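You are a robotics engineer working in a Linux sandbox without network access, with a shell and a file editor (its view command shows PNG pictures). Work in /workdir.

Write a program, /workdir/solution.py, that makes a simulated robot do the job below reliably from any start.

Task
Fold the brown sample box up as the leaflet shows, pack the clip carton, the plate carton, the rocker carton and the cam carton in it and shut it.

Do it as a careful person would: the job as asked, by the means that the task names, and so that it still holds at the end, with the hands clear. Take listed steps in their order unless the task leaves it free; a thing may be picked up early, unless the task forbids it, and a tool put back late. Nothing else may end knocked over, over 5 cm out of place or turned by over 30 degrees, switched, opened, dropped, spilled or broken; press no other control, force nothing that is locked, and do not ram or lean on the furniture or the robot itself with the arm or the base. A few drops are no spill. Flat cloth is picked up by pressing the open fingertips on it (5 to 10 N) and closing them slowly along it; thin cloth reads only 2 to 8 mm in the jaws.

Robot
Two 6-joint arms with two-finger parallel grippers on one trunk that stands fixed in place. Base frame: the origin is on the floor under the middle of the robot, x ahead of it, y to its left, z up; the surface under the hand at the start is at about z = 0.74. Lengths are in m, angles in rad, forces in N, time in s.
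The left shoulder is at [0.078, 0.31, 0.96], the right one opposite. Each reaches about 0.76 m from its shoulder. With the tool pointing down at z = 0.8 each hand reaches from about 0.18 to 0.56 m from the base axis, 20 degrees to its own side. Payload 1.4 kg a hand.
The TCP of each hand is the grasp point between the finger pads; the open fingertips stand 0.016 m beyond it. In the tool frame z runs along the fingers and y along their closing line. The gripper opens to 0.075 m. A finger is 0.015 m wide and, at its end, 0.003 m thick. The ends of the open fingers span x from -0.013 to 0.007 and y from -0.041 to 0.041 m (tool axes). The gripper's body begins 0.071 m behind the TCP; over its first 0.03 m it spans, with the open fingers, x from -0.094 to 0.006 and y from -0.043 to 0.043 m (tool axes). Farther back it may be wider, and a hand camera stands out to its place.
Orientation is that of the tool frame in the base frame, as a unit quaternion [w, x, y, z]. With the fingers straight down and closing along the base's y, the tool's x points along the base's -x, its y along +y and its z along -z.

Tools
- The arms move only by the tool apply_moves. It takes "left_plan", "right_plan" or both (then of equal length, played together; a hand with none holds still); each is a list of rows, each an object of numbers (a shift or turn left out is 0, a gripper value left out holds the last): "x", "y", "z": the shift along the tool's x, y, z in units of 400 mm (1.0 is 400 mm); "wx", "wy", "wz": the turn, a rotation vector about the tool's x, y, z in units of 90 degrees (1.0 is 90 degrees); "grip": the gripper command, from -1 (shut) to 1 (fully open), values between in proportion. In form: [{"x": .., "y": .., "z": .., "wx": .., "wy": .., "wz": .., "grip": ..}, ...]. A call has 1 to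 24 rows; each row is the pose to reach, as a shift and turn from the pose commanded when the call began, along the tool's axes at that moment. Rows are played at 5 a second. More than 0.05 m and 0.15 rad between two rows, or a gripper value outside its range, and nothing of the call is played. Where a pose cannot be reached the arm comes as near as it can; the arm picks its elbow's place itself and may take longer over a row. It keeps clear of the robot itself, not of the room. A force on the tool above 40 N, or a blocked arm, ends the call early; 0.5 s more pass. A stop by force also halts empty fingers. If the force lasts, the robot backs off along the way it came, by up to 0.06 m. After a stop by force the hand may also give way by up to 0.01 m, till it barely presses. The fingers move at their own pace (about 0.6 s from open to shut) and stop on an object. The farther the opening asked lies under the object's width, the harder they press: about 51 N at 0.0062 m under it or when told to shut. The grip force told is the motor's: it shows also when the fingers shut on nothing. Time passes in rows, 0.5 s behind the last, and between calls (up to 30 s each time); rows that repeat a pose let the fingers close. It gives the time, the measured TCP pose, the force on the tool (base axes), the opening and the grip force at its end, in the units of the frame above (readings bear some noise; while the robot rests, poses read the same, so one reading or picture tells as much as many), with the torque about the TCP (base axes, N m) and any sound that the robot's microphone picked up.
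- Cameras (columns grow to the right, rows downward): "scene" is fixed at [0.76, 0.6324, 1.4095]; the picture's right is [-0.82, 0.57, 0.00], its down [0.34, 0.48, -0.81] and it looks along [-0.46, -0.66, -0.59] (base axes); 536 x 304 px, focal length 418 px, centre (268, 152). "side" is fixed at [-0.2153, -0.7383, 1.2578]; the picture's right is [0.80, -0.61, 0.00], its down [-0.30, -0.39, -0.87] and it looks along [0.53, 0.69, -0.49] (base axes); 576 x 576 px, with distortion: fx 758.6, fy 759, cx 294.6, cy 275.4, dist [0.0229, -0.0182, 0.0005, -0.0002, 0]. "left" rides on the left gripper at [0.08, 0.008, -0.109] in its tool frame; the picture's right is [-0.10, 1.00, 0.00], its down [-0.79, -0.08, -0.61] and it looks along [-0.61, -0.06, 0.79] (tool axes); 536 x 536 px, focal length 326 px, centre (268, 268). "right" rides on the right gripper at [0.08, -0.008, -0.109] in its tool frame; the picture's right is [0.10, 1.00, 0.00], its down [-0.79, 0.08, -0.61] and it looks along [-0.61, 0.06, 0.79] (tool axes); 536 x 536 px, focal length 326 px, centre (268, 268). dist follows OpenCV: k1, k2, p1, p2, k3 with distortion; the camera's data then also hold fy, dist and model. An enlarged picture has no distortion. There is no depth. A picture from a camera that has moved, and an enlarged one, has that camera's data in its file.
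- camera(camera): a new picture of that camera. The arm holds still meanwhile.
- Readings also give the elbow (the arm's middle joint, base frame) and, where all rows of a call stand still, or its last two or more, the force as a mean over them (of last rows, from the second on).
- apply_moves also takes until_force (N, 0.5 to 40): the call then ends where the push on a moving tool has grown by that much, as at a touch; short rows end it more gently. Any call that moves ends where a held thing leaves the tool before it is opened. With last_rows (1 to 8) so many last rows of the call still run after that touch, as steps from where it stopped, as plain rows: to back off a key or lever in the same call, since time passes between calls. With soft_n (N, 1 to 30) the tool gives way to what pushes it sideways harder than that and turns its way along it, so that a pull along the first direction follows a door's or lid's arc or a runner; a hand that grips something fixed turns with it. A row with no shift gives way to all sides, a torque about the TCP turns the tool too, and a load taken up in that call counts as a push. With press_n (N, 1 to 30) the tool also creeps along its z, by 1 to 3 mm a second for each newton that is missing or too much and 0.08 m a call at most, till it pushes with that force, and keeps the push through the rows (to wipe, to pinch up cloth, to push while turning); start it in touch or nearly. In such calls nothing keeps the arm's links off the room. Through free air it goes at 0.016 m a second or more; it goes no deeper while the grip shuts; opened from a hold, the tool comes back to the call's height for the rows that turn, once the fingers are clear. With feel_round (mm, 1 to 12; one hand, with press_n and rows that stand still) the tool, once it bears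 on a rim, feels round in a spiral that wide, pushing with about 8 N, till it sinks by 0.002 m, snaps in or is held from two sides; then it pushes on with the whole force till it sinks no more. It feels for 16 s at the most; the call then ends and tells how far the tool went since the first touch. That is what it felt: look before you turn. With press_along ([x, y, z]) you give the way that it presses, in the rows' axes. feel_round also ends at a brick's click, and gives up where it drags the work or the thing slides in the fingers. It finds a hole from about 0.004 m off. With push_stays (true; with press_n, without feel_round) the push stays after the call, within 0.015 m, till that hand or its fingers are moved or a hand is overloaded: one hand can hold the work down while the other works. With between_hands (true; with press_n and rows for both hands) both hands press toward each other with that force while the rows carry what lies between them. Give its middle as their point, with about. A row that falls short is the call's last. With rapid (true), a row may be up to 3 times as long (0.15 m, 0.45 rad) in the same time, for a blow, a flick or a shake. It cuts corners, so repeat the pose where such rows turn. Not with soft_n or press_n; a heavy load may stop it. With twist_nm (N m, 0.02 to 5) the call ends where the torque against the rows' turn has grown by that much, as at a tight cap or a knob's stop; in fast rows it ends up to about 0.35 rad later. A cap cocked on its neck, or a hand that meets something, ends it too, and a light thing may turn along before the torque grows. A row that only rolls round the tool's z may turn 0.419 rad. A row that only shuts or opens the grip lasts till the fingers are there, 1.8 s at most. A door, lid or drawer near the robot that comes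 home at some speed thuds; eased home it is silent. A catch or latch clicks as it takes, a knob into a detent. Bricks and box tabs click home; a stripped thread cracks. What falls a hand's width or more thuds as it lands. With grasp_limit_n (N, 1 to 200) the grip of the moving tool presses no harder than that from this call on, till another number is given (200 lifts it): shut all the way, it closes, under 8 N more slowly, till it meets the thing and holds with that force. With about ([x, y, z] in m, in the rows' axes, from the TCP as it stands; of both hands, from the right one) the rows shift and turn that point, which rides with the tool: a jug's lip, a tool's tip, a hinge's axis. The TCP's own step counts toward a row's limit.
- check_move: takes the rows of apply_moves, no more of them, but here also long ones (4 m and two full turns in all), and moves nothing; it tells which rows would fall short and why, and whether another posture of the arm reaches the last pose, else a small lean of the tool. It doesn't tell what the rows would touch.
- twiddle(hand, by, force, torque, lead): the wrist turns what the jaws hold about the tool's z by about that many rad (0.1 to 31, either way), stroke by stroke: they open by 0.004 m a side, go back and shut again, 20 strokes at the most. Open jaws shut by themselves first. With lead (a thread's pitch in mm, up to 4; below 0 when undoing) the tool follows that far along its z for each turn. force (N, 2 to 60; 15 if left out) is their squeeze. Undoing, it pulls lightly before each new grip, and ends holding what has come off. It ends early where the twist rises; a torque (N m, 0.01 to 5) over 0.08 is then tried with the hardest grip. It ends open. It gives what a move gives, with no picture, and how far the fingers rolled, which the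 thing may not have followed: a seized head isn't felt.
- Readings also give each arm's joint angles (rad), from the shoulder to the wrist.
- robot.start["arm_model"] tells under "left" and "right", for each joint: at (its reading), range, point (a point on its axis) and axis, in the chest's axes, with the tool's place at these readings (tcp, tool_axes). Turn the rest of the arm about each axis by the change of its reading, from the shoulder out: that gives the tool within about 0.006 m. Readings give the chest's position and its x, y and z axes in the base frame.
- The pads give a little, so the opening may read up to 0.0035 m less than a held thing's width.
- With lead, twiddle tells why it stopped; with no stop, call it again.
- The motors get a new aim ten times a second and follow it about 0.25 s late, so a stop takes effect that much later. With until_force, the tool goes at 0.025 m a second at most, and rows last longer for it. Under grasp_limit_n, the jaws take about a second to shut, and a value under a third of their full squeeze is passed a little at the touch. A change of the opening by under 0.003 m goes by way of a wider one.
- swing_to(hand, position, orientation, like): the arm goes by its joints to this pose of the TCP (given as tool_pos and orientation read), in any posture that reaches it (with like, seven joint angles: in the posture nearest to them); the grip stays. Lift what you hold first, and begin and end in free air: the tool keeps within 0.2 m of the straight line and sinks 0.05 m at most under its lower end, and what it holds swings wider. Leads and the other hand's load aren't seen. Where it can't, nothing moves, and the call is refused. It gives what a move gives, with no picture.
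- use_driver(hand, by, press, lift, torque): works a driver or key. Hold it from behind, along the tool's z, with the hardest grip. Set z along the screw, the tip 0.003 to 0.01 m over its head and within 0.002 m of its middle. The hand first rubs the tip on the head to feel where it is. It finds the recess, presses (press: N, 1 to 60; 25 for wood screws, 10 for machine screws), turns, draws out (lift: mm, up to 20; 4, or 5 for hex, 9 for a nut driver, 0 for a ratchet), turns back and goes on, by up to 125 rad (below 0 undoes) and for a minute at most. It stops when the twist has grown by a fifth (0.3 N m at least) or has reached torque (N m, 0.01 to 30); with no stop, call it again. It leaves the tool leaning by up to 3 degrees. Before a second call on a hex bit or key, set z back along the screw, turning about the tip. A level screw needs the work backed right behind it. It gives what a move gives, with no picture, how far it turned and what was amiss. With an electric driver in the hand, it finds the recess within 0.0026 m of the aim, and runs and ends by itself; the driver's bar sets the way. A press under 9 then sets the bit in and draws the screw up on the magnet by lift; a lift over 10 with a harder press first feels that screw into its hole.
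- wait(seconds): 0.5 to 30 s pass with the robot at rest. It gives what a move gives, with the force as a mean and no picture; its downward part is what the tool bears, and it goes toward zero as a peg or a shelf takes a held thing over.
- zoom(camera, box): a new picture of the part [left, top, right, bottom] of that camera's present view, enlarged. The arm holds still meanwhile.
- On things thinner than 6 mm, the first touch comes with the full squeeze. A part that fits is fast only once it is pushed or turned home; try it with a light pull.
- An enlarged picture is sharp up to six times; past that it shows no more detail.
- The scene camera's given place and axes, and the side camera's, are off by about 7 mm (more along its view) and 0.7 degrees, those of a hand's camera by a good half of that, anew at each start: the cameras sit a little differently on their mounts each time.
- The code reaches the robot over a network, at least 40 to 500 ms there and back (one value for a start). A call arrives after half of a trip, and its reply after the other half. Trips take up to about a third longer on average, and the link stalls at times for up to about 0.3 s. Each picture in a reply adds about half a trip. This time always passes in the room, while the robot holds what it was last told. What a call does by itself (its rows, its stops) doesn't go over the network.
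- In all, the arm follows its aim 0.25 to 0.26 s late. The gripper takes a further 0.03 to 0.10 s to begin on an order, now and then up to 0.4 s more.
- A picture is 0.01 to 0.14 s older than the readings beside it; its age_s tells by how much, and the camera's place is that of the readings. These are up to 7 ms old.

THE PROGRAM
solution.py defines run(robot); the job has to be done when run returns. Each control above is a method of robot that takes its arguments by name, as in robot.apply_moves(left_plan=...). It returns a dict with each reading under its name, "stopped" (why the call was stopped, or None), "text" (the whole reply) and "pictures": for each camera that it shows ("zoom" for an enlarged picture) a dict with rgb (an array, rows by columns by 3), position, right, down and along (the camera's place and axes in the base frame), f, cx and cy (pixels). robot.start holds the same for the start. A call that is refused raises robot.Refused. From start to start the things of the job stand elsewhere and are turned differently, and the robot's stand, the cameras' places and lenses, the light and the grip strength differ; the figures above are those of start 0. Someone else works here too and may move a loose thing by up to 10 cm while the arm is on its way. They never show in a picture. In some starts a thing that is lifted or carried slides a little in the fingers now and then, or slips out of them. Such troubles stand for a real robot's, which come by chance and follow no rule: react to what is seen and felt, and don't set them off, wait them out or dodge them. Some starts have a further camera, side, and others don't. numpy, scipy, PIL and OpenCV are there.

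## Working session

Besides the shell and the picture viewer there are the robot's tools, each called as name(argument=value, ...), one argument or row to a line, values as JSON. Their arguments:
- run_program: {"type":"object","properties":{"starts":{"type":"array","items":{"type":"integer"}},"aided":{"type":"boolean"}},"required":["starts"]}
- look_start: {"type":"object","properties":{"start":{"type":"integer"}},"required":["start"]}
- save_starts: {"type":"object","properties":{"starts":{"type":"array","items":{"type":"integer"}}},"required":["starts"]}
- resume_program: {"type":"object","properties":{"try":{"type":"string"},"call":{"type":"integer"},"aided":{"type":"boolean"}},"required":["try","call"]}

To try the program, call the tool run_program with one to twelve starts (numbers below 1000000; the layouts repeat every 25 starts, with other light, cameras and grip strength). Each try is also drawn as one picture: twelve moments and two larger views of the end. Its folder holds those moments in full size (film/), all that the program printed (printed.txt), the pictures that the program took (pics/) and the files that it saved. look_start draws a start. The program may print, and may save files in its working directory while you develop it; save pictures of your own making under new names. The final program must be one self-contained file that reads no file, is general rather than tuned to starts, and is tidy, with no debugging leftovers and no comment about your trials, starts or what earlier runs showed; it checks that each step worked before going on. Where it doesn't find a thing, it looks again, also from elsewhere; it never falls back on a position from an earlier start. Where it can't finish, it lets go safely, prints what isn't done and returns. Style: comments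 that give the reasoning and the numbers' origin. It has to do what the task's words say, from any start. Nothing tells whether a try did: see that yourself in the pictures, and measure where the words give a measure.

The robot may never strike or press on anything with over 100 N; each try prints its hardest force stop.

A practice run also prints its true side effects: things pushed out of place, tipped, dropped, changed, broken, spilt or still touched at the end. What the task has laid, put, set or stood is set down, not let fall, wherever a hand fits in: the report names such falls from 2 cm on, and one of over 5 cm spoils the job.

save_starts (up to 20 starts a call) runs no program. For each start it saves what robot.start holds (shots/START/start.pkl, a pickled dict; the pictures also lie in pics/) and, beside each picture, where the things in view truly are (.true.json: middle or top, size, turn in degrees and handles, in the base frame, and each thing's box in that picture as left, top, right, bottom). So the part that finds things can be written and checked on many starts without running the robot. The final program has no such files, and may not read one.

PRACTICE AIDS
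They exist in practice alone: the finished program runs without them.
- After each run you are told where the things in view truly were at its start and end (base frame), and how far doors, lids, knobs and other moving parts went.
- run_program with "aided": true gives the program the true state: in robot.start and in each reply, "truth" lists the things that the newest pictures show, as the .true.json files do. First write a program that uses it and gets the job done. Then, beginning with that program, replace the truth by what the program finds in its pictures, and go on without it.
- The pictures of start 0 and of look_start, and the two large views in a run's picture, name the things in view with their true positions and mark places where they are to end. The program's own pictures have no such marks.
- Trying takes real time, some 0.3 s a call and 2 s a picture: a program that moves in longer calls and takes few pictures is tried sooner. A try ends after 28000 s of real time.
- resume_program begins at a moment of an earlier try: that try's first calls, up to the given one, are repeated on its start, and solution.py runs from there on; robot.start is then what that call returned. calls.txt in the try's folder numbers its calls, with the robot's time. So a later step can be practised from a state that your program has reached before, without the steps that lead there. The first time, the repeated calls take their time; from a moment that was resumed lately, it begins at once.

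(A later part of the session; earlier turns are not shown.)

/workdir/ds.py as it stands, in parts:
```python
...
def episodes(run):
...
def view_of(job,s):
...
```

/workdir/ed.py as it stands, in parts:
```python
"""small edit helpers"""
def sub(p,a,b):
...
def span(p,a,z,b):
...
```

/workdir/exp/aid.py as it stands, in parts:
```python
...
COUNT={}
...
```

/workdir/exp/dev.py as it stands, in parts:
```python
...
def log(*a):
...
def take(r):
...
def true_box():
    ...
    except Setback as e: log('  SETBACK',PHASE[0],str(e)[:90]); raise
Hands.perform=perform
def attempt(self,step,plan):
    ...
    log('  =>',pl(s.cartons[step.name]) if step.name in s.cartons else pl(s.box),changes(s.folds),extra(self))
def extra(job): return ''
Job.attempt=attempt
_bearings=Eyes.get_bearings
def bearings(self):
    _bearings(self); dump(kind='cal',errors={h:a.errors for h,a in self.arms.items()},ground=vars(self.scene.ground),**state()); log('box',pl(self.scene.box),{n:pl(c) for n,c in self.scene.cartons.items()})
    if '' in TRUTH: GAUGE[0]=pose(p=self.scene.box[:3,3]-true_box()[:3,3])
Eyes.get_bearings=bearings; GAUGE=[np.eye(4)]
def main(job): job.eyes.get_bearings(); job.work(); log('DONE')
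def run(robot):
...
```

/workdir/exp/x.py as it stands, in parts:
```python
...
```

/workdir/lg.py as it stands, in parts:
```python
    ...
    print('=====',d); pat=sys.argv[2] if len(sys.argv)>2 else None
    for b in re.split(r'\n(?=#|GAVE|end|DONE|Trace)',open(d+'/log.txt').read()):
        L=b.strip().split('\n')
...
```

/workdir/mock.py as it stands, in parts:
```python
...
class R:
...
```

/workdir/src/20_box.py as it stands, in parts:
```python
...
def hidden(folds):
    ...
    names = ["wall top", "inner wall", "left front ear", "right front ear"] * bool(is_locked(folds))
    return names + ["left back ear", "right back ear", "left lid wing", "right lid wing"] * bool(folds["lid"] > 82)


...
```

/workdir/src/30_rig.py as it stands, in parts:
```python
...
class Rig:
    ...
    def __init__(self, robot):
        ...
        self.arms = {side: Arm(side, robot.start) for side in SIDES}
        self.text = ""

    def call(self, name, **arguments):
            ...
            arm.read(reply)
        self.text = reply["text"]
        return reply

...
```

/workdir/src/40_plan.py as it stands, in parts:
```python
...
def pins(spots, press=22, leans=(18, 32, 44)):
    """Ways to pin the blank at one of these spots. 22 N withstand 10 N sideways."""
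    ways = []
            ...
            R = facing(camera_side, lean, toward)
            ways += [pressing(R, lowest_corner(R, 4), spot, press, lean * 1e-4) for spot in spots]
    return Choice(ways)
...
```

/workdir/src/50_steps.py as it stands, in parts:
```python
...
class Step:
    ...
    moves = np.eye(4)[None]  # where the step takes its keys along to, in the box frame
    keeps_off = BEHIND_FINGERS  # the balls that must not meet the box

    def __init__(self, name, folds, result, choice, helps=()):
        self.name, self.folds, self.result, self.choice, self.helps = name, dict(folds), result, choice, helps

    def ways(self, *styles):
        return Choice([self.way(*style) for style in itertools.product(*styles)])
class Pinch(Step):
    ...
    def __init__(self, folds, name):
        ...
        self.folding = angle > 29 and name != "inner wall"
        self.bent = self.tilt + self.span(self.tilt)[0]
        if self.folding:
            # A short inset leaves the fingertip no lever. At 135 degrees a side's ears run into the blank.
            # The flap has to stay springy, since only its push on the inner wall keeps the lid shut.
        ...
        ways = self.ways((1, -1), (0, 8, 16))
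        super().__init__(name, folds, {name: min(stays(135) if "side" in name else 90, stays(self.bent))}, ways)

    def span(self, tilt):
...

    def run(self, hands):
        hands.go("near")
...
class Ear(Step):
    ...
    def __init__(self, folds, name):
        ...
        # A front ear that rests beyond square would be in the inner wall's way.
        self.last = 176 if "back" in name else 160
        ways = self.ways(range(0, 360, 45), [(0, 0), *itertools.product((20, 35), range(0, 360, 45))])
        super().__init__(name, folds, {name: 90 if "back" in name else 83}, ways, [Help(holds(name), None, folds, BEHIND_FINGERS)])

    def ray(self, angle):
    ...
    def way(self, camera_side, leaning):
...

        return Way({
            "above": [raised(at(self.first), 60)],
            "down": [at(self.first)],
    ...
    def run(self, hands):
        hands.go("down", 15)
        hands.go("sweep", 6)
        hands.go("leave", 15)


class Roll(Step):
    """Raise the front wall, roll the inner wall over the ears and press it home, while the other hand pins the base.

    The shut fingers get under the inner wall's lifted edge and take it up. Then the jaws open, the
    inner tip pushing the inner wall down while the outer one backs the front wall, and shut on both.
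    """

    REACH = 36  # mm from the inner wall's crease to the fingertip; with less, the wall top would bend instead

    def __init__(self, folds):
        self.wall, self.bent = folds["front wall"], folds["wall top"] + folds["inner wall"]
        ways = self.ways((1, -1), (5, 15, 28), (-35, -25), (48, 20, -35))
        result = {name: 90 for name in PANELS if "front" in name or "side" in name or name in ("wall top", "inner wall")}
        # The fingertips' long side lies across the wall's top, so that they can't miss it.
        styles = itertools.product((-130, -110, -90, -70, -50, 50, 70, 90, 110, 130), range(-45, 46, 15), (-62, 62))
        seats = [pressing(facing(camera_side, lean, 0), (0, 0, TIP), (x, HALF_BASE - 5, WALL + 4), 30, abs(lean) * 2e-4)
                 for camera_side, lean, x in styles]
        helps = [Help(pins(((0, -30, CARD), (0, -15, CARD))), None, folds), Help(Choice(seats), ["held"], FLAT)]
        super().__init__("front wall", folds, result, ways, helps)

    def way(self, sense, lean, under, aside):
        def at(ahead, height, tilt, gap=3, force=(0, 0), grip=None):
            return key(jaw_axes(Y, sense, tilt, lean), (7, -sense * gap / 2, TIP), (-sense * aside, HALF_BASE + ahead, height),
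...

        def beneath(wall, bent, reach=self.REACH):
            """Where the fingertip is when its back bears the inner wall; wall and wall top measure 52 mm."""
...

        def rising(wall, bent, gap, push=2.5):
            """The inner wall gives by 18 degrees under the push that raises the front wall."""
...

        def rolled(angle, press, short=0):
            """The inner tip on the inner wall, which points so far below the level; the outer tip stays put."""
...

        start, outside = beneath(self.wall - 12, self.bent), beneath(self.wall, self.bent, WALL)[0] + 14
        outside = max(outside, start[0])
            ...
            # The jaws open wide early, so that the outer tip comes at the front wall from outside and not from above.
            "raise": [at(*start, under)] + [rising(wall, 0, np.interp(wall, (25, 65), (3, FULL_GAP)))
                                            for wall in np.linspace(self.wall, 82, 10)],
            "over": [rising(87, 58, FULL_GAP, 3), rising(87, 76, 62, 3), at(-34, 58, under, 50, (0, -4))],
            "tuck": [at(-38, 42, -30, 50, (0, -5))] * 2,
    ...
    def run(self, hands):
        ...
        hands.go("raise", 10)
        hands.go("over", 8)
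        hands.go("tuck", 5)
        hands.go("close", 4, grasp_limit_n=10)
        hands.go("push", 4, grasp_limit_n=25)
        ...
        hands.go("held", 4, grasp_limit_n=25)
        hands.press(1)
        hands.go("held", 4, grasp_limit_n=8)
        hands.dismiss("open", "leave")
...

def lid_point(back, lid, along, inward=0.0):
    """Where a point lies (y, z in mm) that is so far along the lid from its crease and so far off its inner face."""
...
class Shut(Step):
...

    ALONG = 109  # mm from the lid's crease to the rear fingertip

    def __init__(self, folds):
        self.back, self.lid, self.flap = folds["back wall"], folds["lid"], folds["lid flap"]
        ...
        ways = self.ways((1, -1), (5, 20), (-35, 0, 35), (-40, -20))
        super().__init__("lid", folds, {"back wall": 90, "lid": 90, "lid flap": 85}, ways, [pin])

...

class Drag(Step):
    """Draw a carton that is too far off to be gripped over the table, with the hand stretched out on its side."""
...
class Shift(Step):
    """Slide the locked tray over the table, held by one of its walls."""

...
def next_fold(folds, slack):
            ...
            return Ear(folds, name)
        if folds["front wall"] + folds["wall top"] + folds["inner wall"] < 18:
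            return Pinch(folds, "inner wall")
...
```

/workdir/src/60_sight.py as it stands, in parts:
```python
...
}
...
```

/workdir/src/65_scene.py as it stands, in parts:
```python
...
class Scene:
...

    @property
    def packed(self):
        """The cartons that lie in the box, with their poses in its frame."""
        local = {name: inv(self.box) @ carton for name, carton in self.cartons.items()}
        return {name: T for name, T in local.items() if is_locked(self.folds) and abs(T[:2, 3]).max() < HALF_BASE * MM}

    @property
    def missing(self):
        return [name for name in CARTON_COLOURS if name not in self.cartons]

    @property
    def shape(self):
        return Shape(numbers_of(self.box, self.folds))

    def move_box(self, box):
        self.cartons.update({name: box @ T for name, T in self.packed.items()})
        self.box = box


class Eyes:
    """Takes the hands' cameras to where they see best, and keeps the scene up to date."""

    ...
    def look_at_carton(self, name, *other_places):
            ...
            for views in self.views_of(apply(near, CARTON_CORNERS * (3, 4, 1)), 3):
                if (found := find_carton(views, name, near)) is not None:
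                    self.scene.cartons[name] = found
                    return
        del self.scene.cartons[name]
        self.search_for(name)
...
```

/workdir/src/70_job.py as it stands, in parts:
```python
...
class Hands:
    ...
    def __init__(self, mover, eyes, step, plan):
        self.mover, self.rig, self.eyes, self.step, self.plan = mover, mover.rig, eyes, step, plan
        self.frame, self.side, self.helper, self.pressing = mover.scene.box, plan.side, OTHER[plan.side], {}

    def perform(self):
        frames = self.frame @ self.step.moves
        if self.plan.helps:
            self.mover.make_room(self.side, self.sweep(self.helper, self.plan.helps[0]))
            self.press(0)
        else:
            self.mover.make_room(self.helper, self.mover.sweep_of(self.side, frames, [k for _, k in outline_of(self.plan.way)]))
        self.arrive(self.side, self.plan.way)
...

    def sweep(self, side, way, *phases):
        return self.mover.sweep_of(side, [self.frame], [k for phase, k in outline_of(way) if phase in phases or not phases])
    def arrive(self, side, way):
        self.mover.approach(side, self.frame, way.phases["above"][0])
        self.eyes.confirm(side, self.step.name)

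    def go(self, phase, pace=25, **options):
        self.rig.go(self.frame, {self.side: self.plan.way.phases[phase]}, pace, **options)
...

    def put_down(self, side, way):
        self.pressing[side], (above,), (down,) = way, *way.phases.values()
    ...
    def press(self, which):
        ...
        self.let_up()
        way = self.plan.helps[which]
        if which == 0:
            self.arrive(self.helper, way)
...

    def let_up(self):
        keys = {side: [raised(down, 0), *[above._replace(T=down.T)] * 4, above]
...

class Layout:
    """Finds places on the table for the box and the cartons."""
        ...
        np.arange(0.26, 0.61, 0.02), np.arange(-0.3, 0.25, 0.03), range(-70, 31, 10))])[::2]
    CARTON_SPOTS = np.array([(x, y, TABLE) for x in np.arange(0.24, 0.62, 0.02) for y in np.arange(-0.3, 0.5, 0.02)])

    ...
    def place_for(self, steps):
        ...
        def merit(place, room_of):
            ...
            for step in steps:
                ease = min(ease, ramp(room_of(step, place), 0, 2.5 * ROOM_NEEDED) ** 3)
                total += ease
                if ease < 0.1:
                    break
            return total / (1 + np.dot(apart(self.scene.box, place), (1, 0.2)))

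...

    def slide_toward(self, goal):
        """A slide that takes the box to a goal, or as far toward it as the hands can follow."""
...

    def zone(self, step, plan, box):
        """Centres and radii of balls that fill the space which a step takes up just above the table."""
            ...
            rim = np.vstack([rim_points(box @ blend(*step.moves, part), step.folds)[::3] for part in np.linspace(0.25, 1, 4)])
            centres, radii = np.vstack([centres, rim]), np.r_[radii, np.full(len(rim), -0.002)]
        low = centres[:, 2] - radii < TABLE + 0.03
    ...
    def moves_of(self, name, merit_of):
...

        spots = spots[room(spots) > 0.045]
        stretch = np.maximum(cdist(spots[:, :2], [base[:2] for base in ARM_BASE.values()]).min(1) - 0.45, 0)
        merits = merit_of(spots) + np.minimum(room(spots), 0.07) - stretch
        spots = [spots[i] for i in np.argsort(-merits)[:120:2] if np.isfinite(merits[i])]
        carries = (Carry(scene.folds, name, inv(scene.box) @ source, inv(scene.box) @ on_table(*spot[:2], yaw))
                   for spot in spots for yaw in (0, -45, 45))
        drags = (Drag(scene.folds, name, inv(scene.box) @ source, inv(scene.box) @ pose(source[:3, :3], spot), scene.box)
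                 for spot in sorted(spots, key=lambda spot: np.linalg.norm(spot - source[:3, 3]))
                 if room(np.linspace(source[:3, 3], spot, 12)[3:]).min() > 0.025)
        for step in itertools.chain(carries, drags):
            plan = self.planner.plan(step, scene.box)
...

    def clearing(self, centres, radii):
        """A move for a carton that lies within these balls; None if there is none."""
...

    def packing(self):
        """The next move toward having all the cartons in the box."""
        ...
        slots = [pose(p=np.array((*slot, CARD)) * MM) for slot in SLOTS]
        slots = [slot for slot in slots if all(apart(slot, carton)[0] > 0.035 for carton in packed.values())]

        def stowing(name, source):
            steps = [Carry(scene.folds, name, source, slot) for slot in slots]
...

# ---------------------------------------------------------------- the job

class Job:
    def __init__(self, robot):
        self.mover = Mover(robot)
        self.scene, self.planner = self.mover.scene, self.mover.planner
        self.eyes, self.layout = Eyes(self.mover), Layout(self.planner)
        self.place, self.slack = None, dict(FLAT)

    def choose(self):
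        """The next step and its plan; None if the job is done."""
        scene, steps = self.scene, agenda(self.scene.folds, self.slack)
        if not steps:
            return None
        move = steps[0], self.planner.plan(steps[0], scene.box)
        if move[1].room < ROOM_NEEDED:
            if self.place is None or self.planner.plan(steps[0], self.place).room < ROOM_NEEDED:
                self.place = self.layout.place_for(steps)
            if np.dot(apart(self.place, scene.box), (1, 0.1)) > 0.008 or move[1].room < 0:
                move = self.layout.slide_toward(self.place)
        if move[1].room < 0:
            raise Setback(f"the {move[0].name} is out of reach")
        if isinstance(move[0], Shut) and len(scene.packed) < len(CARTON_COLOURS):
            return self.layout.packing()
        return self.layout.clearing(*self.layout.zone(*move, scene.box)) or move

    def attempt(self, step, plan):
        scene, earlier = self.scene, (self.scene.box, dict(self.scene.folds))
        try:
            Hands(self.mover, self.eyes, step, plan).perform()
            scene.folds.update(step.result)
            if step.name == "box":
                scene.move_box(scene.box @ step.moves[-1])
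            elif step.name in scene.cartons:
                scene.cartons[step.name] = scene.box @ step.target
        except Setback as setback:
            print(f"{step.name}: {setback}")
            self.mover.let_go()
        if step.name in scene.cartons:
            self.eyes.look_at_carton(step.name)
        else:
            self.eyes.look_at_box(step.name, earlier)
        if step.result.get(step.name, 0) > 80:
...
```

```bash
cd /workdir && python3 - <<'EOF'
from ed import *
# rig
sub('30_rig.py','''        self.text = ""
''','''        self.clicks = 0
''')
sub('30_rig.py','''        self.text = reply["text"]
''','''        self.clicks += sum(line.count("click") for line in reply["text"].splitlines() if line.startswith("heard"))
''')
# plan
sub('40_plan.py','''at one of these spots. 22 N''','''at one of these spots, the first ones best. 22 N''')
sub('40_plan.py','''spot, press, lean * 1e-4) for spot in spots]''','''spot, press, lean * 1e-4 + i * 0.003) for i, spot in enumerate(spots)]''')
# steps
sub('50_steps.py','''    keeps_off = BEHIND_FINGERS  # the balls that must not meet the box

    def __init__(self, name, folds, result, choice, helps=()):
        self.name, self.folds, self.result, self.choice, self.helps = name, dict(folds), result, choice, helps
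''','''    keeps_off = BEHIND_FINGERS  # the balls that must not meet the box
    sprung = {}  # where the card springs back to if it doesn't catch

    def __init__(self, name, folds, result, choice, helps=()):
        self.name, self.folds, self.result, self.choice, self.helps = name, dict(folds), result, choice, helps
''')
sub('50_steps.py','''        super().__init__(name, folds, {name: min(stays(135) if "side" in name else 90, stays(self.bent))}, ways)
''','''        result = {name: min(stays(135) if "side" in name else 90, stays(self.bent))}
        super().__init__(name, folds, {"wall top": 14, name: 1} if name == "inner wall" else result, ways)
''')
# ear
sub('50_steps.py','''176 if "back" in name else 160''','''172 if "back" in name else 150''')
sub('50_steps.py','''        super().__init__(name, folds, {name: 90 if "back" in name else 83}, ways, [Help(holds(name), None, folds, BEHIND_FINGERS)])
''','''        result = {name: 92 if "back" in name else 85, panel.parent: folds[panel.parent]}
        super().__init__(name, folds, result, ways, [Help(holds(name), None, folds, BEHIND_FINGERS)])
''')
span('50_steps.py','''        return Way({
            "above": [raised(at(self.first), 60)],''','''    def run(self, hands):''','''        sweep = [at(angle, 1.5) for angle in np.linspace(self.first + 22, self.last, 11)]
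        # Fingers that pass close to the ear's crease catch on the side's end.
        clear = min(np.hypot(*(apply(k.T, points * MM) / MM - self.corner).T[:2]).min() for k in sweep[2:8])
        return Way({
            "above": [raised(at(self.first), 60)],
            "down": [at(self.first)],
            "sweep": sweep + [at(self.last, 2.5)] * 4,
            "leave": [at(140), at(115), raised(at(100), 60)],
        }, leaning[0] * 2e-4 + abs(heading(camera_side) @ self.across) * 0.003 + max(0, 22 - clear) * 1e-3)

''')
# roll
span('50_steps.py','''    REACH = 36  # mm''','''    def way(self, sense, lean, under, aside):''','''    REACH = 36  # mm from the inner wall's crease to the fingertip; with less, the wall top would bend instead
    sprung = {"front wall": 50, "wall top": 38, "inner wall": 68}

    def __init__(self, folds):
        self.wall, self.bent = folds["front wall"], folds["wall top"] + folds["inner wall"]
        ways = self.ways((1, -1), (5, 15, 28), (-35, -25), (48, 20, -35))
        result = {name: 90 for name in PANELS if "front" in name or "side" in name or name in self.sprung}
        # The fingertips' long side lies across the wall's top, so that they can't miss it.
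        styles = itertools.product((-130, -110, -90, -70, -50, 50, 70, 90, 110, 130), range(-45, 46, 15), (-62, 62))
        seats = [pressing(facing(camera_side, lean, 0), (0, 0, TIP), (x, HALF_BASE - 2, WALL + 4), 8, abs(lean) * 2e-4)
                 for camera_side, lean, x in styles]
        helps = [Help(pins(((0, -30, CARD), (0, -15, CARD))), None, folds), Help(Choice(seats), ["held"], FLAT)]
        super().__init__("front wall", folds, result, ways, helps)

''')
sub('50_steps.py','''        def beneath(wall, bent, reach=self.REACH):''','''        def beneath(wall, bent, reach):''')
span('50_steps.py','''        def rising(wall, bent, gap, push=2.5):''','''        def rolled(''','''        def rising(wall, bent, reach, gap, push=2.5):
            """The inner wall gives by 18 degrees under the push; the fingertip trails, so it aims well inside the edge."""
            ahead, height = beneath(wall, max(bent, self.bent + min(18, wall - self.wall)), reach)
            return at(ahead, height, under, gap, push * unit((-height, ahead)))

''')
sub('50_steps.py','''beneath(self.wall - 12, self.bent), ''','''beneath(self.wall - 12, self.bent, 32), ''')
sub('50_steps.py','''[rising(wall, 0, np.interp(wall, (25, 65), (3, FULL_GAP)))''','''[rising(wall, 0, np.interp(wall, (30, 82), (24, 28)), np.interp(wall, (25, 65), (3, FULL_GAP)))''')
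sub('50_steps.py','''rising(87, 58, FULL_GAP, 3), rising(87, 76, 62, 3)''','''rising(87, 58, 30, FULL_GAP, 3), rising(87, 76, 33, 62, 3)''')
sub('50_steps.py','''        hands.go("over", 8)
''','''        hands.go("over", 8)
        hands.expect_at("over", 16)
''')
span('50_steps.py','''        hands.press(1)
''','''def lid_point(''','''        # The tabs drop into their slots under a push from above, but only while the jaws squeeze lightly.
        for press in (14, 22, 30):
            if not hands.clicked:
                hands.press(1)
            for squeeze in (9, 5, 16, 7):
                if not hands.clicked:
                    hands.go("held", 4, grasp_limit_n=squeeze)
                    hands.bear_down(press)
        hands.dismiss("open", "leave")
        hands.go("open", 6)
        hands.go("leave")


''')
sub('50_steps.py','''    ALONG = 109  # mm from the lid's crease to the rear fingertip
''','''    ALONG = 109  # mm from the lid's crease to the rear fingertip
    sprung = {"back wall": 52, "lid": 54, "lid flap": 45}
''')
sub('50_steps.py','''{"back wall": 90, "lid": 90, "lid flap": 85}''','''{"lid": 90, "back wall": 90, "lid flap": 85}''')
sub('20_box.py','''"right lid wing"] * bool''','''"right lid wing", "lid flap"] * bool''')
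span('50_steps.py','''        hands.go("down", 15)
        hands.go("grip", 6, grasp_limit_n=25)''','''class Drag(''','''        hands.go("down", 15)
        hands.expect_at("down", 11)
        hands.go("grip", 6, grasp_limit_n=25)
        hands.go("lift", 15)
        hands.expect_gap(CARTON[1] - 5)
        try:
            hands.swing("over")
            hands.expect_gap(CARTON[1] - 5)
            if self.target[2, 3] > CARD / 2 * MM:
                hands.eyes.confirm(hands.side, "box")
            hands.go("lower", 8)
            hands.expect_at("lower", 12)
        except Setback:
            if hands.rig.arms[hands.side].gap > 15:
                hands.go("over", 15)
                hands.swing("lift")
                hands.go("grip", 8)
            raise
        hands.go("open")
        hands.go("leave", 15)


''')
span('50_steps.py','''    """Slide the locked tray over the table, held by one of its walls."""''','''    def run(self, hands):''','''    """Slide the locked tray over the table, held by a side. A squeeze on the front wall would lift its tabs out."""

    def __init__(self, folds, move):
        self.moves = np.array([np.eye(4), move])
        super().__init__("box", folds, {}, self.ways((X, -X), (-25, 0, 25), (1, -1), (0, 15, 30)))

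    def way(self, out, along, sense, lean):
        place = HALF_BASE * out + along * Y + 27 * Z
        wide, shut = (key(jaw_axes(out, sense, 0, lean), (0, 0, TIP), place, *gap) for gap in ((32,), (3, 0)))
        return Way({"above": [raised(wide, 60)], "down": [wide], "grip": [shut] * 3, "leave": [wide] * 3 + [raised(wide, 60)]},
                   lean * 2e-4)

''')
sub('50_steps.py','''folds["inner wall"] < 18:''','''folds["inner wall"] < 15 - slack["inner wall"] / 1.5:''')
# job
span('70_job.py','''    def perform(self):''','''    def sweep(self, side, way''','''    @property
    def clicked(self):
        return self.rig.clicks > self.earlier_clicks

    def perform(self):
        """Do the step. False if a close look has shown that it must be planned anew."""
        side, way = (self.helper, self.plan.helps[0]) if self.plan.helps else (self.side, self.plan.way)
        self.mover.make_room(OTHER[side], self.mover.sweep_of(side, self.frame @ self.step.moves, [k for _, k in outline_of(way)]))
        self.arrive(side, way)
        if not self.eyes.confirm(side, self.step.name):
            return False
        if self.plan.helps:
            self.put_down(side, way)
            self.arrive(self.side, self.plan.way)
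        self.step.run(self)
        if self.pressing:
            self.mover.make_room(self.side, self.sweep(self.helper, self.pressing[self.helper], "above"))
            self.let_up()
        return True

''')
sub('70_job.py','''OTHER[plan.side], {}
''','''OTHER[plan.side], {}
        self.earlier_clicks = self.rig.clicks
''')
sub('70_job.py','''        self.eyes.confirm(side, self.step.name)

    def go(''','''
    def go(''')
sub('70_job.py','''    def put_down(self, side, way):''','''    def expect_at(self, phase, within):
        k = self.plan.way.phases[phase][-1]
        if np.linalg.norm(apply(self.rig.arms[self.side].pose, k.at) - apply(self.frame @ k.T, k.at)) > within * MM:
            raise Setback(f"the fingers did not get {phase}")

    def put_down(self, side, way):''')
span('70_job.py','''        way = self.plan.helps[which]
''','''    def let_up(self):''','''        self.arrive(self.helper, self.plan.helps[which])
        self.put_down(self.helper, self.plan.helps[which])

    def bear_down(self, force):
        self.rig.go(self.frame, {self.helper: [self.pressing[self.helper].phases["down"][0]._replace(force=-force * Z)]}, 6)

''')
sub('70_job.py','''                ease = min(ease, ramp(room_of(step, place), 0, 2.5 * ROOM_NEEDED) ** 3)
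''','''                ease = min(ease, np.interp(room_of(step, place), (0, ROOM_NEEDED, 2 * ROOM_NEEDED, ROOM_WANTED), (0, 0.08, 0.8, 1)))
''')
span('70_job.py','''    def slide_toward(self, goal):''','''    def zone(self''','''    def slides_toward(self, goal):
        """Slides with their plans that take the box to a goal, or only a part of the way; those with room first."""
        scene, tight = self.scene, []
        for part in (1, 0.7, 0.5, 0.35, 0.2):
            step = (Shift if is_locked(scene.folds) else Slide)(scene.folds, blend(np.eye(4), inv(scene.box) @ goal, part))
            plan = self.planner.plan(step, scene.box)
            if plan.room > ROOM_NEEDED:
                yield step, plan
            elif plan.room > 0:
                tight.append((step, plan))
        yield from tight

''')
sub('70_job.py','''np.full(len(rim), -0.002)]''','''np.full(len(rim), 0.008)]''')
span('70_job.py','''    def clearing(self, centres, radii):''','''    def packing(self):''','''    def cleared(self, step, plan):
        """A step with its plan, or first a move for a carton that is in its way; None if there is no room for that."""
        def merit_of(spots):
            room = (cdist(spots[:, :2], centres[:, :2]) - radii).min(1)
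            return np.where(room > 0.04, np.minimum(room, 0.12), -np.inf)

        centres, radii = self.zone(step, plan, self.scene.box)
        blocking = [name for name, carton in self.scene.cartons.items()
                    if name not in self.scene.packed and carton_distance(centres, radii, carton).min(initial=1) < 0.003]
        return next((move for name in blocking for move in self.moves_of(name, merit_of)), None) if blocking else (step, plan)

''')
span('70_job.py','''class Job:''',None,'''class Job:
    MOST_STEPS, MOST_SETBACKS = 130, 6  # about 55 steps are usual

    def __init__(self, robot):
        self.mover = Mover(robot)
        self.scene, self.planner = self.mover.scene, self.mover.planner
        self.eyes, self.layout = Eyes(self.mover), Layout(self.planner)
        self.place, self.slack, self.tried, self.has_bearings = None, dict(FLAT), [], False

    def plan(self, step):
        """A step that has to be repeated is done in another way than before, if a good one is left."""
        for name, index in self.tried:
            step.choice.dislike[index if name == step.name else []] += 0.006
        return self.planner.plan(step, self.scene.box)

    def options(self, steps):
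        """Ways to get on with the first of these steps: on the spot, or after sliding the box."""
        here = self.plan(steps[0])
        if here.room > ROOM_NEEDED:
            yield steps[0], here
        if self.place is None or self.planner.plan(steps[0], self.place).room < ROOM_NEEDED:
            self.place = self.layout.place_for(steps)
        if np.dot(apart(self.place, self.scene.box), (1, 0.1)) > 0.008 or here.room < 0:
            yield from self.layout.slides_toward(self.place)
        if here.room > 0:
            yield steps[0], here

    def choose(self, steps):
        if isinstance(steps[0], Shut) and len(self.scene.packed) < len(CARTON_COLOURS):
            for name in self.scene.missing:
                self.eyes.search_for(name)
        for step, plan in self.options(steps):
            if isinstance(step, Shut) and len(self.scene.packed) < len(CARTON_COLOURS):
                return self.layout.packing()
            if move := self.layout.cleared(step, plan):
                return move
        raise Setback(f"there is no room to work on the {steps[0].name}")

    def attempt(self, step, plan):
        """Do a step, and see what has come of it."""
        scene, done = self.scene, False
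        guesses = [numbers_of(scene.box, {**scene.folds, **other}) for other in ({}, step.sprung)]
        try:
            if not Hands(self.mover, self.eyes, step, plan).perform():
                return
            done = True
        except Setback as setback:
            print(f"Setback at the {step.name}: {setback}")
            self.mover.let_go()
        if step.name in scene.cartons:
            places = [scene.cartons[step.name], scene.box @ step.target]
            scene.cartons[step.name] = places[done]
            self.eyes.look_at_carton(step.name, places[not done], blend(*places, 0.5))
        elif done:
            scene.folds.update(step.result)
            scene.move_box(scene.box @ step.moves[-1])
        if step.name in PANELS:
            self.slack[step.name] = min(self.slack[step.name] + 1.5 * step.final, 9)
            if not (done and isinstance(step, Pinch)):
                self.tried += [(step.name, i) for i, way in enumerate(step.choice.ways) if way is plan.way]
        if step.name not in CARTON_COLOURS or not done:
            self.eyes.look_at_box(guesses, list(step.result))

    def work(self):
        if self.has_bearings:
            self.eyes.look_at_box([], list(PANELS)[1:])
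        else:
            self.eyes.get_bearings()
            self.has_bearings = True
        for _ in range(self.MOST_STEPS):
            if steps := agenda(self.scene.folds, self.slack):
                self.attempt(*self.choose(steps))

    def finish(self):
        """Take the hands away, and tell what is left undone."""
        self.mover.let_go()
        for side in SIDES:
            with contextlib.suppress(Setback):
                self.mover.swing(side, self.planner.rests(side)[4])
        left = [f"the {name} is not packed" for name in CARTON_COLOURS if name not in self.scene.packed]
        left += dict.fromkeys(f"the {step.name} is not folded home" for step in agenda(self.scene.folds, self.slack))
        print("Not done: " + "; ".join(left) if left else "The box is folded, packed and shut.")


def run(robot):
    job = Job(robot)
    try:
        for _ in range(Job.MOST_SETBACKS):
            try:
                job.work()
                break
            except Setback as setback:
                print(f"Setback: {setback}")
                job.mover.let_go()
    finally:
        job.finish()
''')
sub('50_steps.py','''    sprung = {}  #''','''    final = True  # whether it is to take its panel all the way
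    sprung = {}  #''')
sub('50_steps.py','''        self.bent = self.tilt + self.span(self.tilt)[0]
''','''        self.bent = self.tilt + self.span(self.tilt)[0]
        self.final = name == "inner wall" or self.folding and (self.inset >= 42 or "flap" in name)
''')
sub('65_scene.py','''                if (found := find_carton(views, name, near)) is not None:
                    self.scene.cartons[name] = found
                    return
        del''','''                if (found := find_carton(views[-1:], name, near)) is not None:
                    self.scene.cartons[name] = found
                    return
        del''')
sub('70_job.py','''np.arange(0.24, 0.62, 0.02) for y in np.arange(-0.3, 0.5, 0.02)''','''np.arange(0.24, 0.68, 0.015) for y in np.arange(-0.5, 0.5, 0.015)''')
# dev
span('exp/dev.py','def perform(self):','Hands.perform=perform','''def perform(self):
    PHASE[0]='approach'
    try: r=_perform(self)
    except Setback as e: log('  SETBACK',PHASE[0],str(e)[:90]); raise
    if not r: log('  REPLAN')
    return r
''')
span('exp/dev.py','def extra(job):','Job.attempt=attempt','''def extra(job):
    if '' not in TRUTH: return ''
    s=job.scene; d=(place_of(s.box)-place_of(GAUGE[0]@true_box()))*(1e3,1e3,1); d[2]=wrap(d[2]); A=angles(12)
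    bad={k:round(v) for k,v in A.items() if abs(v-s.folds[k])>4.5 and k not in hidden(s.folds)}
    return (f'OFF {ints(d)} ' if TRUTH['']['t']>NOW[0]-12 and (np.hypot(*d[:2])>5.5 or abs(d[2])>1.5) else '')+(f'TRUE {bad}' if bad else '')
''')
span('exp/dev.py','def main(job):',None,'''_run=run; _init=Job.__init__; _print=print; _work=Job.work; _fit=fit_shape
def init(self,robot): _init(self,robot); JOB.append(self)
Job.__init__=init
def work(self):
    try: _work(self)
    except Setback as e: log('WORK',e); raise
Job.work=work
def fit_shape(views,guesses,unsure):
    n,left=_fit(views,guesses,unsure); log(f'    look {len(views)}:',[round(Shape(n).doubt(v),2) for v in views],(left[:3]*(1e3,1e3,1)).round(1),[(round(n[3+i]),round(left[3+i],1)) for i in map(list(PANELS).index,unsure[:3])]); return n,left
class Enough(Exception): pass
def run(robot):
    if not all(h in robot.start.get('pictures',{}) for h in SIDES):
        pics={}
        for h in SIDES: r=robot.camera(camera=h); pics[h]=r['pictures'][h]
        robot.start.update(robot.wait(seconds=0.5)); robot.start['pictures']=pics
    take(robot.start); dump(kind='start',start=robot.start); t=time.time()
    try: _run(robot)
    except Enough as e: log('GAVE UP',e)
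    except Exception: log(traceback.format_exc())
    log(f'end {NOW[0]:.0f}s real {time.time()-t:.0f}s calls {CALLS[0]}')
''')
open('exp/aid.py','w').write('''COUNT={}; T0=time.time(); BUDGET=[3300]
_attempt2=Job.attempt
def attempt2(self,step,plan):
    k=(type(step).__name__,step.name); COUNT[k]=COUNT.get(k,0)+1
    if COUNT[k]>{'Pinch':10,'Slide':10,'Shift':8,'Carry':8,'Drag':6,'Shut':2,'Roll':3}.get(k[0],4) or time.time()-T0>BUDGET[0]: raise Enough(f'too many {k}')
    _attempt2(self,step,plan)
Job.attempt=attempt2
''')
EOF
sed -i "s/(?=#|GAVE|end|DONE|Trace)/(?=#|GAVE|end|DONE|Trace|WORK)/" lg.py; cat t23.py
```

```text
"""dry run of the whole job's planning"""
from off import *
def describe(w):
    R=list(w.phases.values())[1][0].T; return f'cam {bearing(R[:,0]):.0f} lean {math.acos(-R[2,2]*.99999)/DEG:.0f}'
for run in sys.argv[1:]:
    run=[r for r in SURVEYS if r.endswith('start'+run)][0]
    job,views,D=loadcal(run); sc=job.scene; T=views[-1].truth; t0=time.time()
    sc.cartons={n:on_table(*T[n]['centre'][:2],T[n]['yaw']) for n in CARTON_COLOURS}
    sc.ground=Ground(views[:26],sc.box,folded(sc.box,FLAT)+[apply(c,CARTON_CORNERS) for c in sc.cartons.values()])
    out=[f'## {run} {place_of(sc.box).round(2)}']
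    for i in range(50):
        t=time.time()
        try: m=job.choose()
        except Setback as e: out.append('SETBACK '+str(e)); break
        if m is None: break
        step,plan=m; sc.folds.update(step.result); x=''
        if step.name=='box': sc.move_box(sc.box@step.moves[-1]); x='(%.2f %.2f %.0f)'%tuple(place_of(sc.box))
        elif step.name in sc.cartons: sc.cartons[step.name]=sc.box@step.target; x='IN' if step.name in sc.packed else '(%.2f %.2f)'%tuple(place_of(sc.cartons[step.name])[:2])
        n=type(step).__name__
        out.append(f"{n if n in('Slide','Shift','Drag','Roll','Shut','LiftLid') else ''}{'' if n in('Slide','Shift','Roll','Shut','LiftLid') else step.name[:4] if 'carton' in step.name else ''.join(w[0] for w in step.name.split())}{x}:{plan.side[0]}{plan.room/MM:.0f}"+(f'[{time.time()-t:.0f}s]' if time.time()-t>3 else ''))
    print(*out,f'total {time.time()-t0:.0f}s',flush=True)
```

```bash
cd /workdir && python3 - <<'EOF'
from ed import *
sub('50_steps.py','''{"wall top": 14, name: 1}''','''{"wall top": 16}''')
sub('70_job.py','''list(PANELS)[1:])''','''[name for name in PANELS if self.scene.folds[name] > 5])''')
sub('./t23.py','''        try: m=job.choose()''','''        steps=agenda(sc.folds,job.slack)
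        try: m=job.choose(steps) if steps else None''')
EOF
(timeout 570 python3 t23.py 22 4 9 > v/d1.txt 2>&1 & timeout 570 python3 t23.py 16 18 5 12 > v/d2.txt 2>&1; wait); cat v/d1.txt v/d2.txt | cut -c1-1100
```

```text
## 053_start22 [  0.26  -0.2  -36.51] rock(0.51 0.27):l22[6s] cam (0.26 -0.50):r13 Slide(0.36 -0.00 -20):l32 rs:r12 rs:r14 rs:r18 rs:r36 ls:r19 ls:r19 ls:r20 ls:r28 lbe:r23 rbe:r11 lfe:l25 plat(0.50 -0.06):l15[20s] Slide(0.40 0.06 -20):l35 rfe:l31 iw:l31 Slide(0.36 -0.03 -30):l33[12s] Roll:l15 plat(0.24 -0.38):r8[5s] Shift(0.46 0.12 -30):l31 rlw:r28 rlw:r37 rlw:r43 llw:r21 llw:r25 llw:r26 lf:r28 lf:r32 lf:r36 Shift(0.32 -0.06 -20):l29[6s] LiftLid:r11 clipIN:l17 rockIN:l18 cam IN:r21 SETBACK out of reach: plate carton total 78s
## 054_start4 [  0.41  -0.09 -24.56] rock(0.33 -0.50):r13[7s] Slide(0.44 -0.12 -40):r27 rs:r41 rs:r43 rs:r46 rs:r50 ls:r21 ls:r25 ls:r25 ls:r43 Slide(0.38 -0.06 -10):l41[28s] lbe:r23 rbe:r23 lfe:l26 rfe:l33 Slide(0.40 -0.09 -30):l35[6s] iw:l57 Roll:l15 Shift(0.46 -0.06 -30):r83[5s] rlw:r33 rlw:r41 rlw:r47 llw:r8 llw:r14 llw:r20 lf:r25 lf:r28 lf:r30 Shift(0.38 -0.06 -10):r83 LiftLid:r21 platIN:l13 cam IN:l13 rockIN:r16 Dragclip(0.56 -0.06):r7[5s] clipIN:r15 Shut:r18 total 72s
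## 054_start9 [  0.52  -0.03 -51.92] rs:r25 rs:r25 rs:r24 rs:r13 clip(0.33 -0.41):r13[16s] Slide(0.38 -0.06 -10):l25 ls:r36 ls:r47 ls:r46 ls:r50 lbe:r23 rbe:r23 lfe:l26 rfe:l33 iw:l26 Roll:l8 Shift(0.42 -0.00 -10):r87[7s] rlw:r44 rlw:r50 rlw:r49 llw:r14 llw:r19 llw:r25 lf:r24 lf:r28 lf:r28 Shift(0.38 -0.06 -10):r87[4s] LiftLid:r21 rockIN:l24 clipIN:r12 Dragplat(0.54 0.10):l36[6s] platIN:l29 Dragcam (0.53 0.12):l33[6s] cam IN:l23 Shut:r18 total 56s
## 054_start16 [  0.31  -0.09 -59.99] plat(0.24 -0.33):l9[9s] cam (0.24 -0.50):r10 Slide(0.40 -0.00 -60):l31 rs:r29 rs:r31 rs:r34 rs:r52 ls:r20 ls:r18 ls:r18 ls:r28 Slide(0.38 0.03 -20):l38[29s] lbe:r19 rbe:r14 lfe:l24 rfe:l23 iw:l33 plat(0.48 0.24):l7[13s] Slide(0.36 -0.06 -40):l37 Roll:l13 Shift(0.48 0.06 -40):l53[4s] rlw:r33 rlw:r40 rlw:r46 llw:r6 llw:r10 llw:r18 lf:r34 lf:r39 lf:r40 Shift(0.36 -0.06 -40):l53[4s] LiftLid:r20 Shift(0.28 -0.06 -0):r45 platIN:l17 cam IN:r21 Dragrock(0.47 -0.02):l35[4s] rockIN:l23 clip(0.44 -0.06):l29 clipIN:r24 Shut:r16 total 89s
## 054_start18 [  0.27  -0.16 -73.06] rock(0.24 -0.50):r18[17s] cam (0.50 0.24):l29 Slide(0.34 -0.06 -70):l31 rs:r35 rs:r37 rs:r41 rs:r50 ls:r24 ls:r28 ls:r31 ls:r42 clip(0.59 0.24):l21[53s] plat(0.59 0.13):l13 cam (0.51 0.27):l22 Slide(0.40 0.06 -20):l36 lbe:r23 rbe:r23 lfe:l39 rfe:l33 iw:l31 Slide(0.36 0.03 -10):l40[9s] Roll:l8 Shift(0.40 0.09 -10):r27[9s] rlw:r34 rlw:r39 rlw:r46 llw:r21 llw:r25 llw:r29 lf:r24 lf:r28 lf:r28 Shift(0.34 -0.00 -10):r27[11s] LiftLid:r20 Shift(0.36 -0.00 0):r38 platIN:l29 cam IN:l17 clipIN:l14 rockIN:r17 Shut:r13 total 126s
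## 054_start5 [  0.43  -0.08 -69.56] rs:r12 rs:r13 rs:r14 rs:r33 ls:r33 ls:r37 ls:r37 ls:r50 plat(0.38 -0.50):r12[41s] Slide(0.38 -0.06 -10):l34 lbe:r23 rbe:r23 lfe:l26 rfe:l33 Slide(0.40 -0.12 -20):l35[6s] iw:r43 Roll:l15 Shift(0.40 -0.09 -10):r64[5s] rlw:r21 rlw:r27 rlw:r34 Shift(0.38 -0.06 -10):r64[11s] llw:r25 llw:r31 llw:r37 lf:r33 lf:r37 lf:r37 LiftLid:r21 clipIN:l13 cam IN:l47 platIN:r23 Dragrock(0.53 0.13):l42[5s] rockIN:l22 Shut:r18 total 84s
## 054_start12 [ 0.26  0.24 -0.57] plat(0.42 0.49):l26[30s] Slide(0.38 0.09 0):l28 rs:l27 rs:l31 rs:l35 rs:l46 ls:l21 ls:l25 ls:l25 ls:l41 lbe:r23 rbe:r23 lfe:l26 rfe:l33 iw:l54 Roll:l8 rlw:r32 rlw:r38 rlw:r45 llw:r21 llw:r28 llw:r35 Shift(0.34 0.06 30):r36[10s] lf:r26 lf:r29 lf:r31 LiftLid:r25 clipIN:l13 platIN:l30 cam IN:l50 rockIN:l22 Shut:r25 total 57s
```

```bash
cd /workdir && python3 - <<'EOF'
from ed import *
sub('70_job.py','''                self.eyes.search_for(name)
        for step, plan in self.options(steps):
            if isinstance(step, Shut) and len(self.scene.packed) < len(CARTON_COLOURS):
                return self.layout.packing()
''','''                self.eyes.search_for(name)
            return self.layout.packing()
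        for step, plan in self.options(steps):
''')
span('70_job.py','''        def stowing(name, source):''','''# ---------------------------------------------------------------- the job''','''        def stowing(name, source, box=scene.box):
            steps = [Carry(scene.folds, name, inv(box) @ source, slot) for slot in slots]
            return min(((step, self.planner.plan(step, box)) for step in steps), key=lambda move: move[1].cost)

        def nearness(spots):
            return -np.linalg.norm(spots - scene.box[:3, 3], axis=-1) / 2

        loose = sorted(scene.cartons.keys() - packed.keys(), key=lambda name: -nearness(scene.cartons[name][:3, 3]))
        if not loose:
            raise Setback("not found: " + ", ".join(scene.missing))
        for least in (ROOM_NEEDED, 0):
            for name in loose:
                step, plan = stowing(name, scene.cartons[name])
                if plan.room > least:
                    return step, plan
            for name in loose:
                for step, plan in itertools.islice(self.moves_of(name, nearness), 25):
                    if isinstance(step, Drag) or stowing(name, scene.box @ step.target)[1].room > 2 * ROOM_NEEDED:
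                        return step, plan
        for place in sorted(self.BOX_PLACES[self.is_free(self.BOX_PLACES)], key=lambda place: effort(scene.box, place))[10::8]:
            if stowing(loose[0], scene.cartons[loose[0]], place)[1].room > 2 * ROOM_NEEDED:
                for move in filter(None, itertools.starmap(self.cleared, self.slides_toward(place))):
                    return move
        raise Setback("out of reach: " + ", ".join(loose))


''')
sub('70_job.py','''        slots = [slot for slot in slots if all(apart(slot, carton)[0] > 0.035 for carton in packed.values())]
''','''        slots.sort(key=lambda slot: min([1] + [apart(slot, carton)[0] for carton in packed.values()]))
        slots = slots[len(packed):]
''')
sub('70_job.py','''class Layout:''','''def effort(box, place):
    """How far it is from one place of the box to another, with a turn counted as the way of the blank's ends."""
    return np.dot(apart(box, place), (1, 0.2))


class Layout:''')
sub('70_job.py','''np.dot(apart(self.scene.box, place), (1, 0.2))''','''effort(self.scene.box, place)''')
sub('70_job.py','''np.dot(apart(self.place, self.scene.box), (1, 0.1)) > 0.008''','''effort(self.scene.box, self.place) > 0.01''')
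span('70_job.py','''        stretch = np.maximum(cdist''','''        carries =''','''        reach = cdist(spots[:, :2], [base[:2] for base in ARM_BASE.values()]).min(1)
        awkward = np.maximum(abs(reach - 0.35) - 0.1, 0) + 0.1 * np.linalg.norm(spots - source[:3, 3], axis=1)
        merits = merit_of(spots) + np.minimum(room(spots), 0.07) - awkward
        spots = [spots[i] for i in np.argsort(-merits) if np.isfinite(merits[i])]
        spots = spots[:30:3] + spots[30::1 + len(spots) // 30]
''')
sub('70_job.py','''        for step in itertools.chain(carries, drags):''','''        here = inv(scene.box) @ source
        can_grip = self.planner.plan(Carry(scene.folds, name, here, here), scene.box).room > ROOM_NEEDED
        for step in itertools.chain(carries if can_grip else (), drags):''')
EOF
(timeout 570 python3 t23.py 22 18 > v/d1.txt 2>&1 & timeout 570 python3 t23.py 16 5 21 > v/d2.txt 2>&1; wait); cat v/d1.txt v/d2.txt | sed -E 's/ (rs|ls|rlw|llw|lf|lbe|rbe|lfe|rfe):[lr][0-9]+//g' | cut -c1-700; cat > t37.py <<'EOF'
from t35 import *
for run in '058_start22 058_start11 058_start9 058_start6 058_start5 058_start12'.split():
    job,V,box=survey(run); sh=Shape(numbers_of(box,FLAT)); print(run,np.sort([sh.doubt(v) for v in V])[-4:])
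EOF
python3 t37.py
```

```text
## 053_start22 [  0.26  -0.2  -36.51] rock(0.51 0.27):l22[5s] cam (0.26 -0.50):r13 Slide(0.36 -0.00 -20):l32 plat(0.56 0.10):l28[19s] Slide(0.40 0.06 -20):l35 iw:l31 Slide(0.36 -0.03 -30):l33[12s] Roll:l15 plat(0.66 0.04):l10[6s] Shift(0.46 0.12 -30):l31 Shift(0.32 -0.06 -20):l29[7s] LiftLid:r11 clipIN:l17 platIN:l10 rockIN:l18 cam IN:r21 Shut:r10 total 70s
## 054_start18 [  0.27  -0.16 -73.06] rock(0.50 0.24):l32[17s] cam (0.24 -0.50):r18 Slide(0.34 -0.06 -70):l31 clip(0.59 0.24):l21[52s] plat(0.59 0.13):l13 rock(0.51 0.27):l22 Slide(0.40 0.06 -20):l36 iw:l31 Slide(0.36 0.03 -10):l40[10s] Roll:l8 Shift(0.40 0.09 -10):r27[9s] Shift(0.34 -0.00 -10):r27[11s] LiftLid:r20 platIN:l29 rockIN:l17 clipIN:l14 cam IN:r17 Shift(0.36 -0.00 0):r38 Shut:r13 total 126s
## 054_start16 [  0.31  -0.09 -59.99] plat(0.48 0.22):l21[8s] cam (0.24 -0.50):r10 Slide(0.40 -0.00 -60):l31 Slide(0.38 0.03 -20):l38[28s] iw:l33 Slide(0.36 -0.06 -40):l37[15s] Roll:l13 Shift(0.48 0.06 -40):l53[6s] Shift(0.36 -0.06 -40):l53[6s] LiftLid:r20 platIN:l29 clipIN:l22 cam IN:r17 Dragrock(0.66 -0.03):l35 Dragrock(0.66 -0.03):l35 Dragrock(0.66 -0.03):l35 Dragrock(0.66 -0.03):l35 Dragrock(0.66 -0.03):l35 Dragrock(0.66 -0.03):l35 Dragrock(0.66 -0.03):l35 Dragrock(0.66 -0.03):l35 Dragrock(0.66 -0.03):l35 Dragrock(0.66 -0.03):l35 Dragrock(0.66 -0.03):l35 Dragrock(0.66 -0.03):l35 Dragrock(0.66 -0.03):l35 Dragrock(0.66 -0.03):l35 Dragrock(0.66 -0.03):l35 Dragrock(0.66 -0.03):l35 total 87s
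## 054_start5 [  0.43  -0.08 -69.56] plat(0.42 -0.50):r13[40s] Slide(0.38 -0.06 -10):l34 Slide(0.40 -0.12 -20):l35[6s] iw:r43 Roll:l15 Shift(0.40 -0.09 -10):r64[6s] Shift(0.38 -0.06 -10):r64[8s] LiftLid:r21 clipIN:l13 cam IN:l47 platIN:r20 Dragrock(0.68 0.18):l33 rockIN:l13 Shut:r18 total 78s
## 054_start21 [ 0.39 -0.22 15.55] Slide(0.42 -0.21 20):l28[35s] iw:r54 cam (0.48 0.15):l49[25s] Slide(0.44 -0.15 -10):l30 Roll:l12 LiftLid:r29 platIN:r57 cam IN:l32 clipIN:r23 Dragrock(0.66 0.09):l35 Dragrock(0.65 0.13):l36 rockIN:l7 Shut:r14 total 77s
058_start22 [0.036 0.038 0.045 0.084]
058_start11 [0.    0.    0.    0.001]
058_start9 [0.003 0.004 0.005 0.005]
058_start6 [0.    0.    0.004 0.037]
058_start5 [0.077 0.085 0.096 0.13 ]
058_start12 [0.001 0.001 0.01  0.022]
```

```bash
cd /workdir && python3 - <<'EOF'
from ed import *
sub('70_job.py','''        reach = cdist(spots[:, :2], [base[:2] for base in ARM_BASE.values()]).min(1)
        awkward = np.maximum(abs(reach - 0.35)''','''        awkward = np.maximum(abs(reach(spots) - 0.35)''')
sub('70_job.py','''        spots = spots[room(spots) > 0.045]
''','''        def reach(points):
            return np.min([np.linalg.norm((points - base)[..., :2], axis=-1) for base in ARM_BASE.values()], 0)

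        spots = spots[room(spots) > 0.045]
''')
span('70_job.py','''                 for spot in sorted(spots, key=lambda spot: np.linalg.norm(spot - source''','''        here = inv''','''                 for spot in sorted(spots, key=lambda spot: np.linalg.norm(spot - source[:3, 3]) + 3 * max(reach(spot), 0.48))
                 if reach(spot) < reach(source[:3, 3]) - 0.03 and room(np.linspace(source[:3, 3], spot, 12)[3:]).min() > 0.025)
''')
EOF
echo "for p in 'Roll.raise Roll.over Roll.tuck Roll.shut LiftLid.lift Shut.raise Shut.over Shut.wings Shut.flap Shut.home Shut.leave'.split(): FILM[p]=('scene',(0,0,40),0.3)" > exp/x.py; ./mk.sh src/*.py exp/dev.py exp/aid.py exp/x.py; python3 -m pyflakes solution.py 2>&1 | head
cat > fake.py <<'EOF'
"""smoke test: a fake robot that follows commands and replays nothing; only to catch exceptions in look/confirm code"""
from ds import *
E=episodes('058_start12'); job=E[0]['job']
for i in (0,5,15,25,30):
    e=E[i]; s=e['shots'][0]; sc=job.scene; sc.box,sc.folds,sc.cartons=s['box'],dict(s['folds']),dict(s['cartons']); it=itertools.cycle(e['shots']); n=[0]
    def lf(*a): n[0]+=1; return view_of(job,next(it))
    job.eyes.look_from=lf; nm=e['step']['name']; t=time.time()
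    if nm in sc.cartons: job.eyes.look_at_carton(nm)
    else: job.eyes.look_at_box([numbers_of(e['step']['box'],e['step']['folds'])],list(e['step']['result']))
    print(nm,n,round(time.time()-t,1),{k:round(v) for k,v in sc.folds.items() if v>3},sc.missing)
    c=e['confirms'][0]; sc.box,sc.folds,sc.cartons=c['box'],dict(c['folds']),dict(c['cartons']); job.eyes.picture=lambda side:view_of(job,c); print(job.eyes.confirm('left',nm))
EOF
python3 fake.py | cut -c1-250
```

```text
python3.13: No module named pyflakes
plate carton [3] 1.9 {} ['plate carton']
True
right side [2] 0.8 {'right side': 30} []
True
right back ear [2] 0.9 {'left side': 79, 'left back ear': 97, 'right side': 78, 'right back ear': 96} []
True
front wall [2] 1.2 {'front wall': 90, 'wall top': 90, 'inner wall': 90, 'left side': 89, 'left front ear': 90, 'left back ear': 89, 'right side': 89, 'right front ear': 90, 'right back ear': 95} []
True
right lid wing [2] 1.3 {'front wall': 90, 'wall top': 76, 'inner wall': 103, 'left side': 88, 'left front ear': 90, 'left back ear': 91, 'right side': 88, 'right front ear': 90, 'right back ear': 96, 'right lid wing': 67} []
True
```

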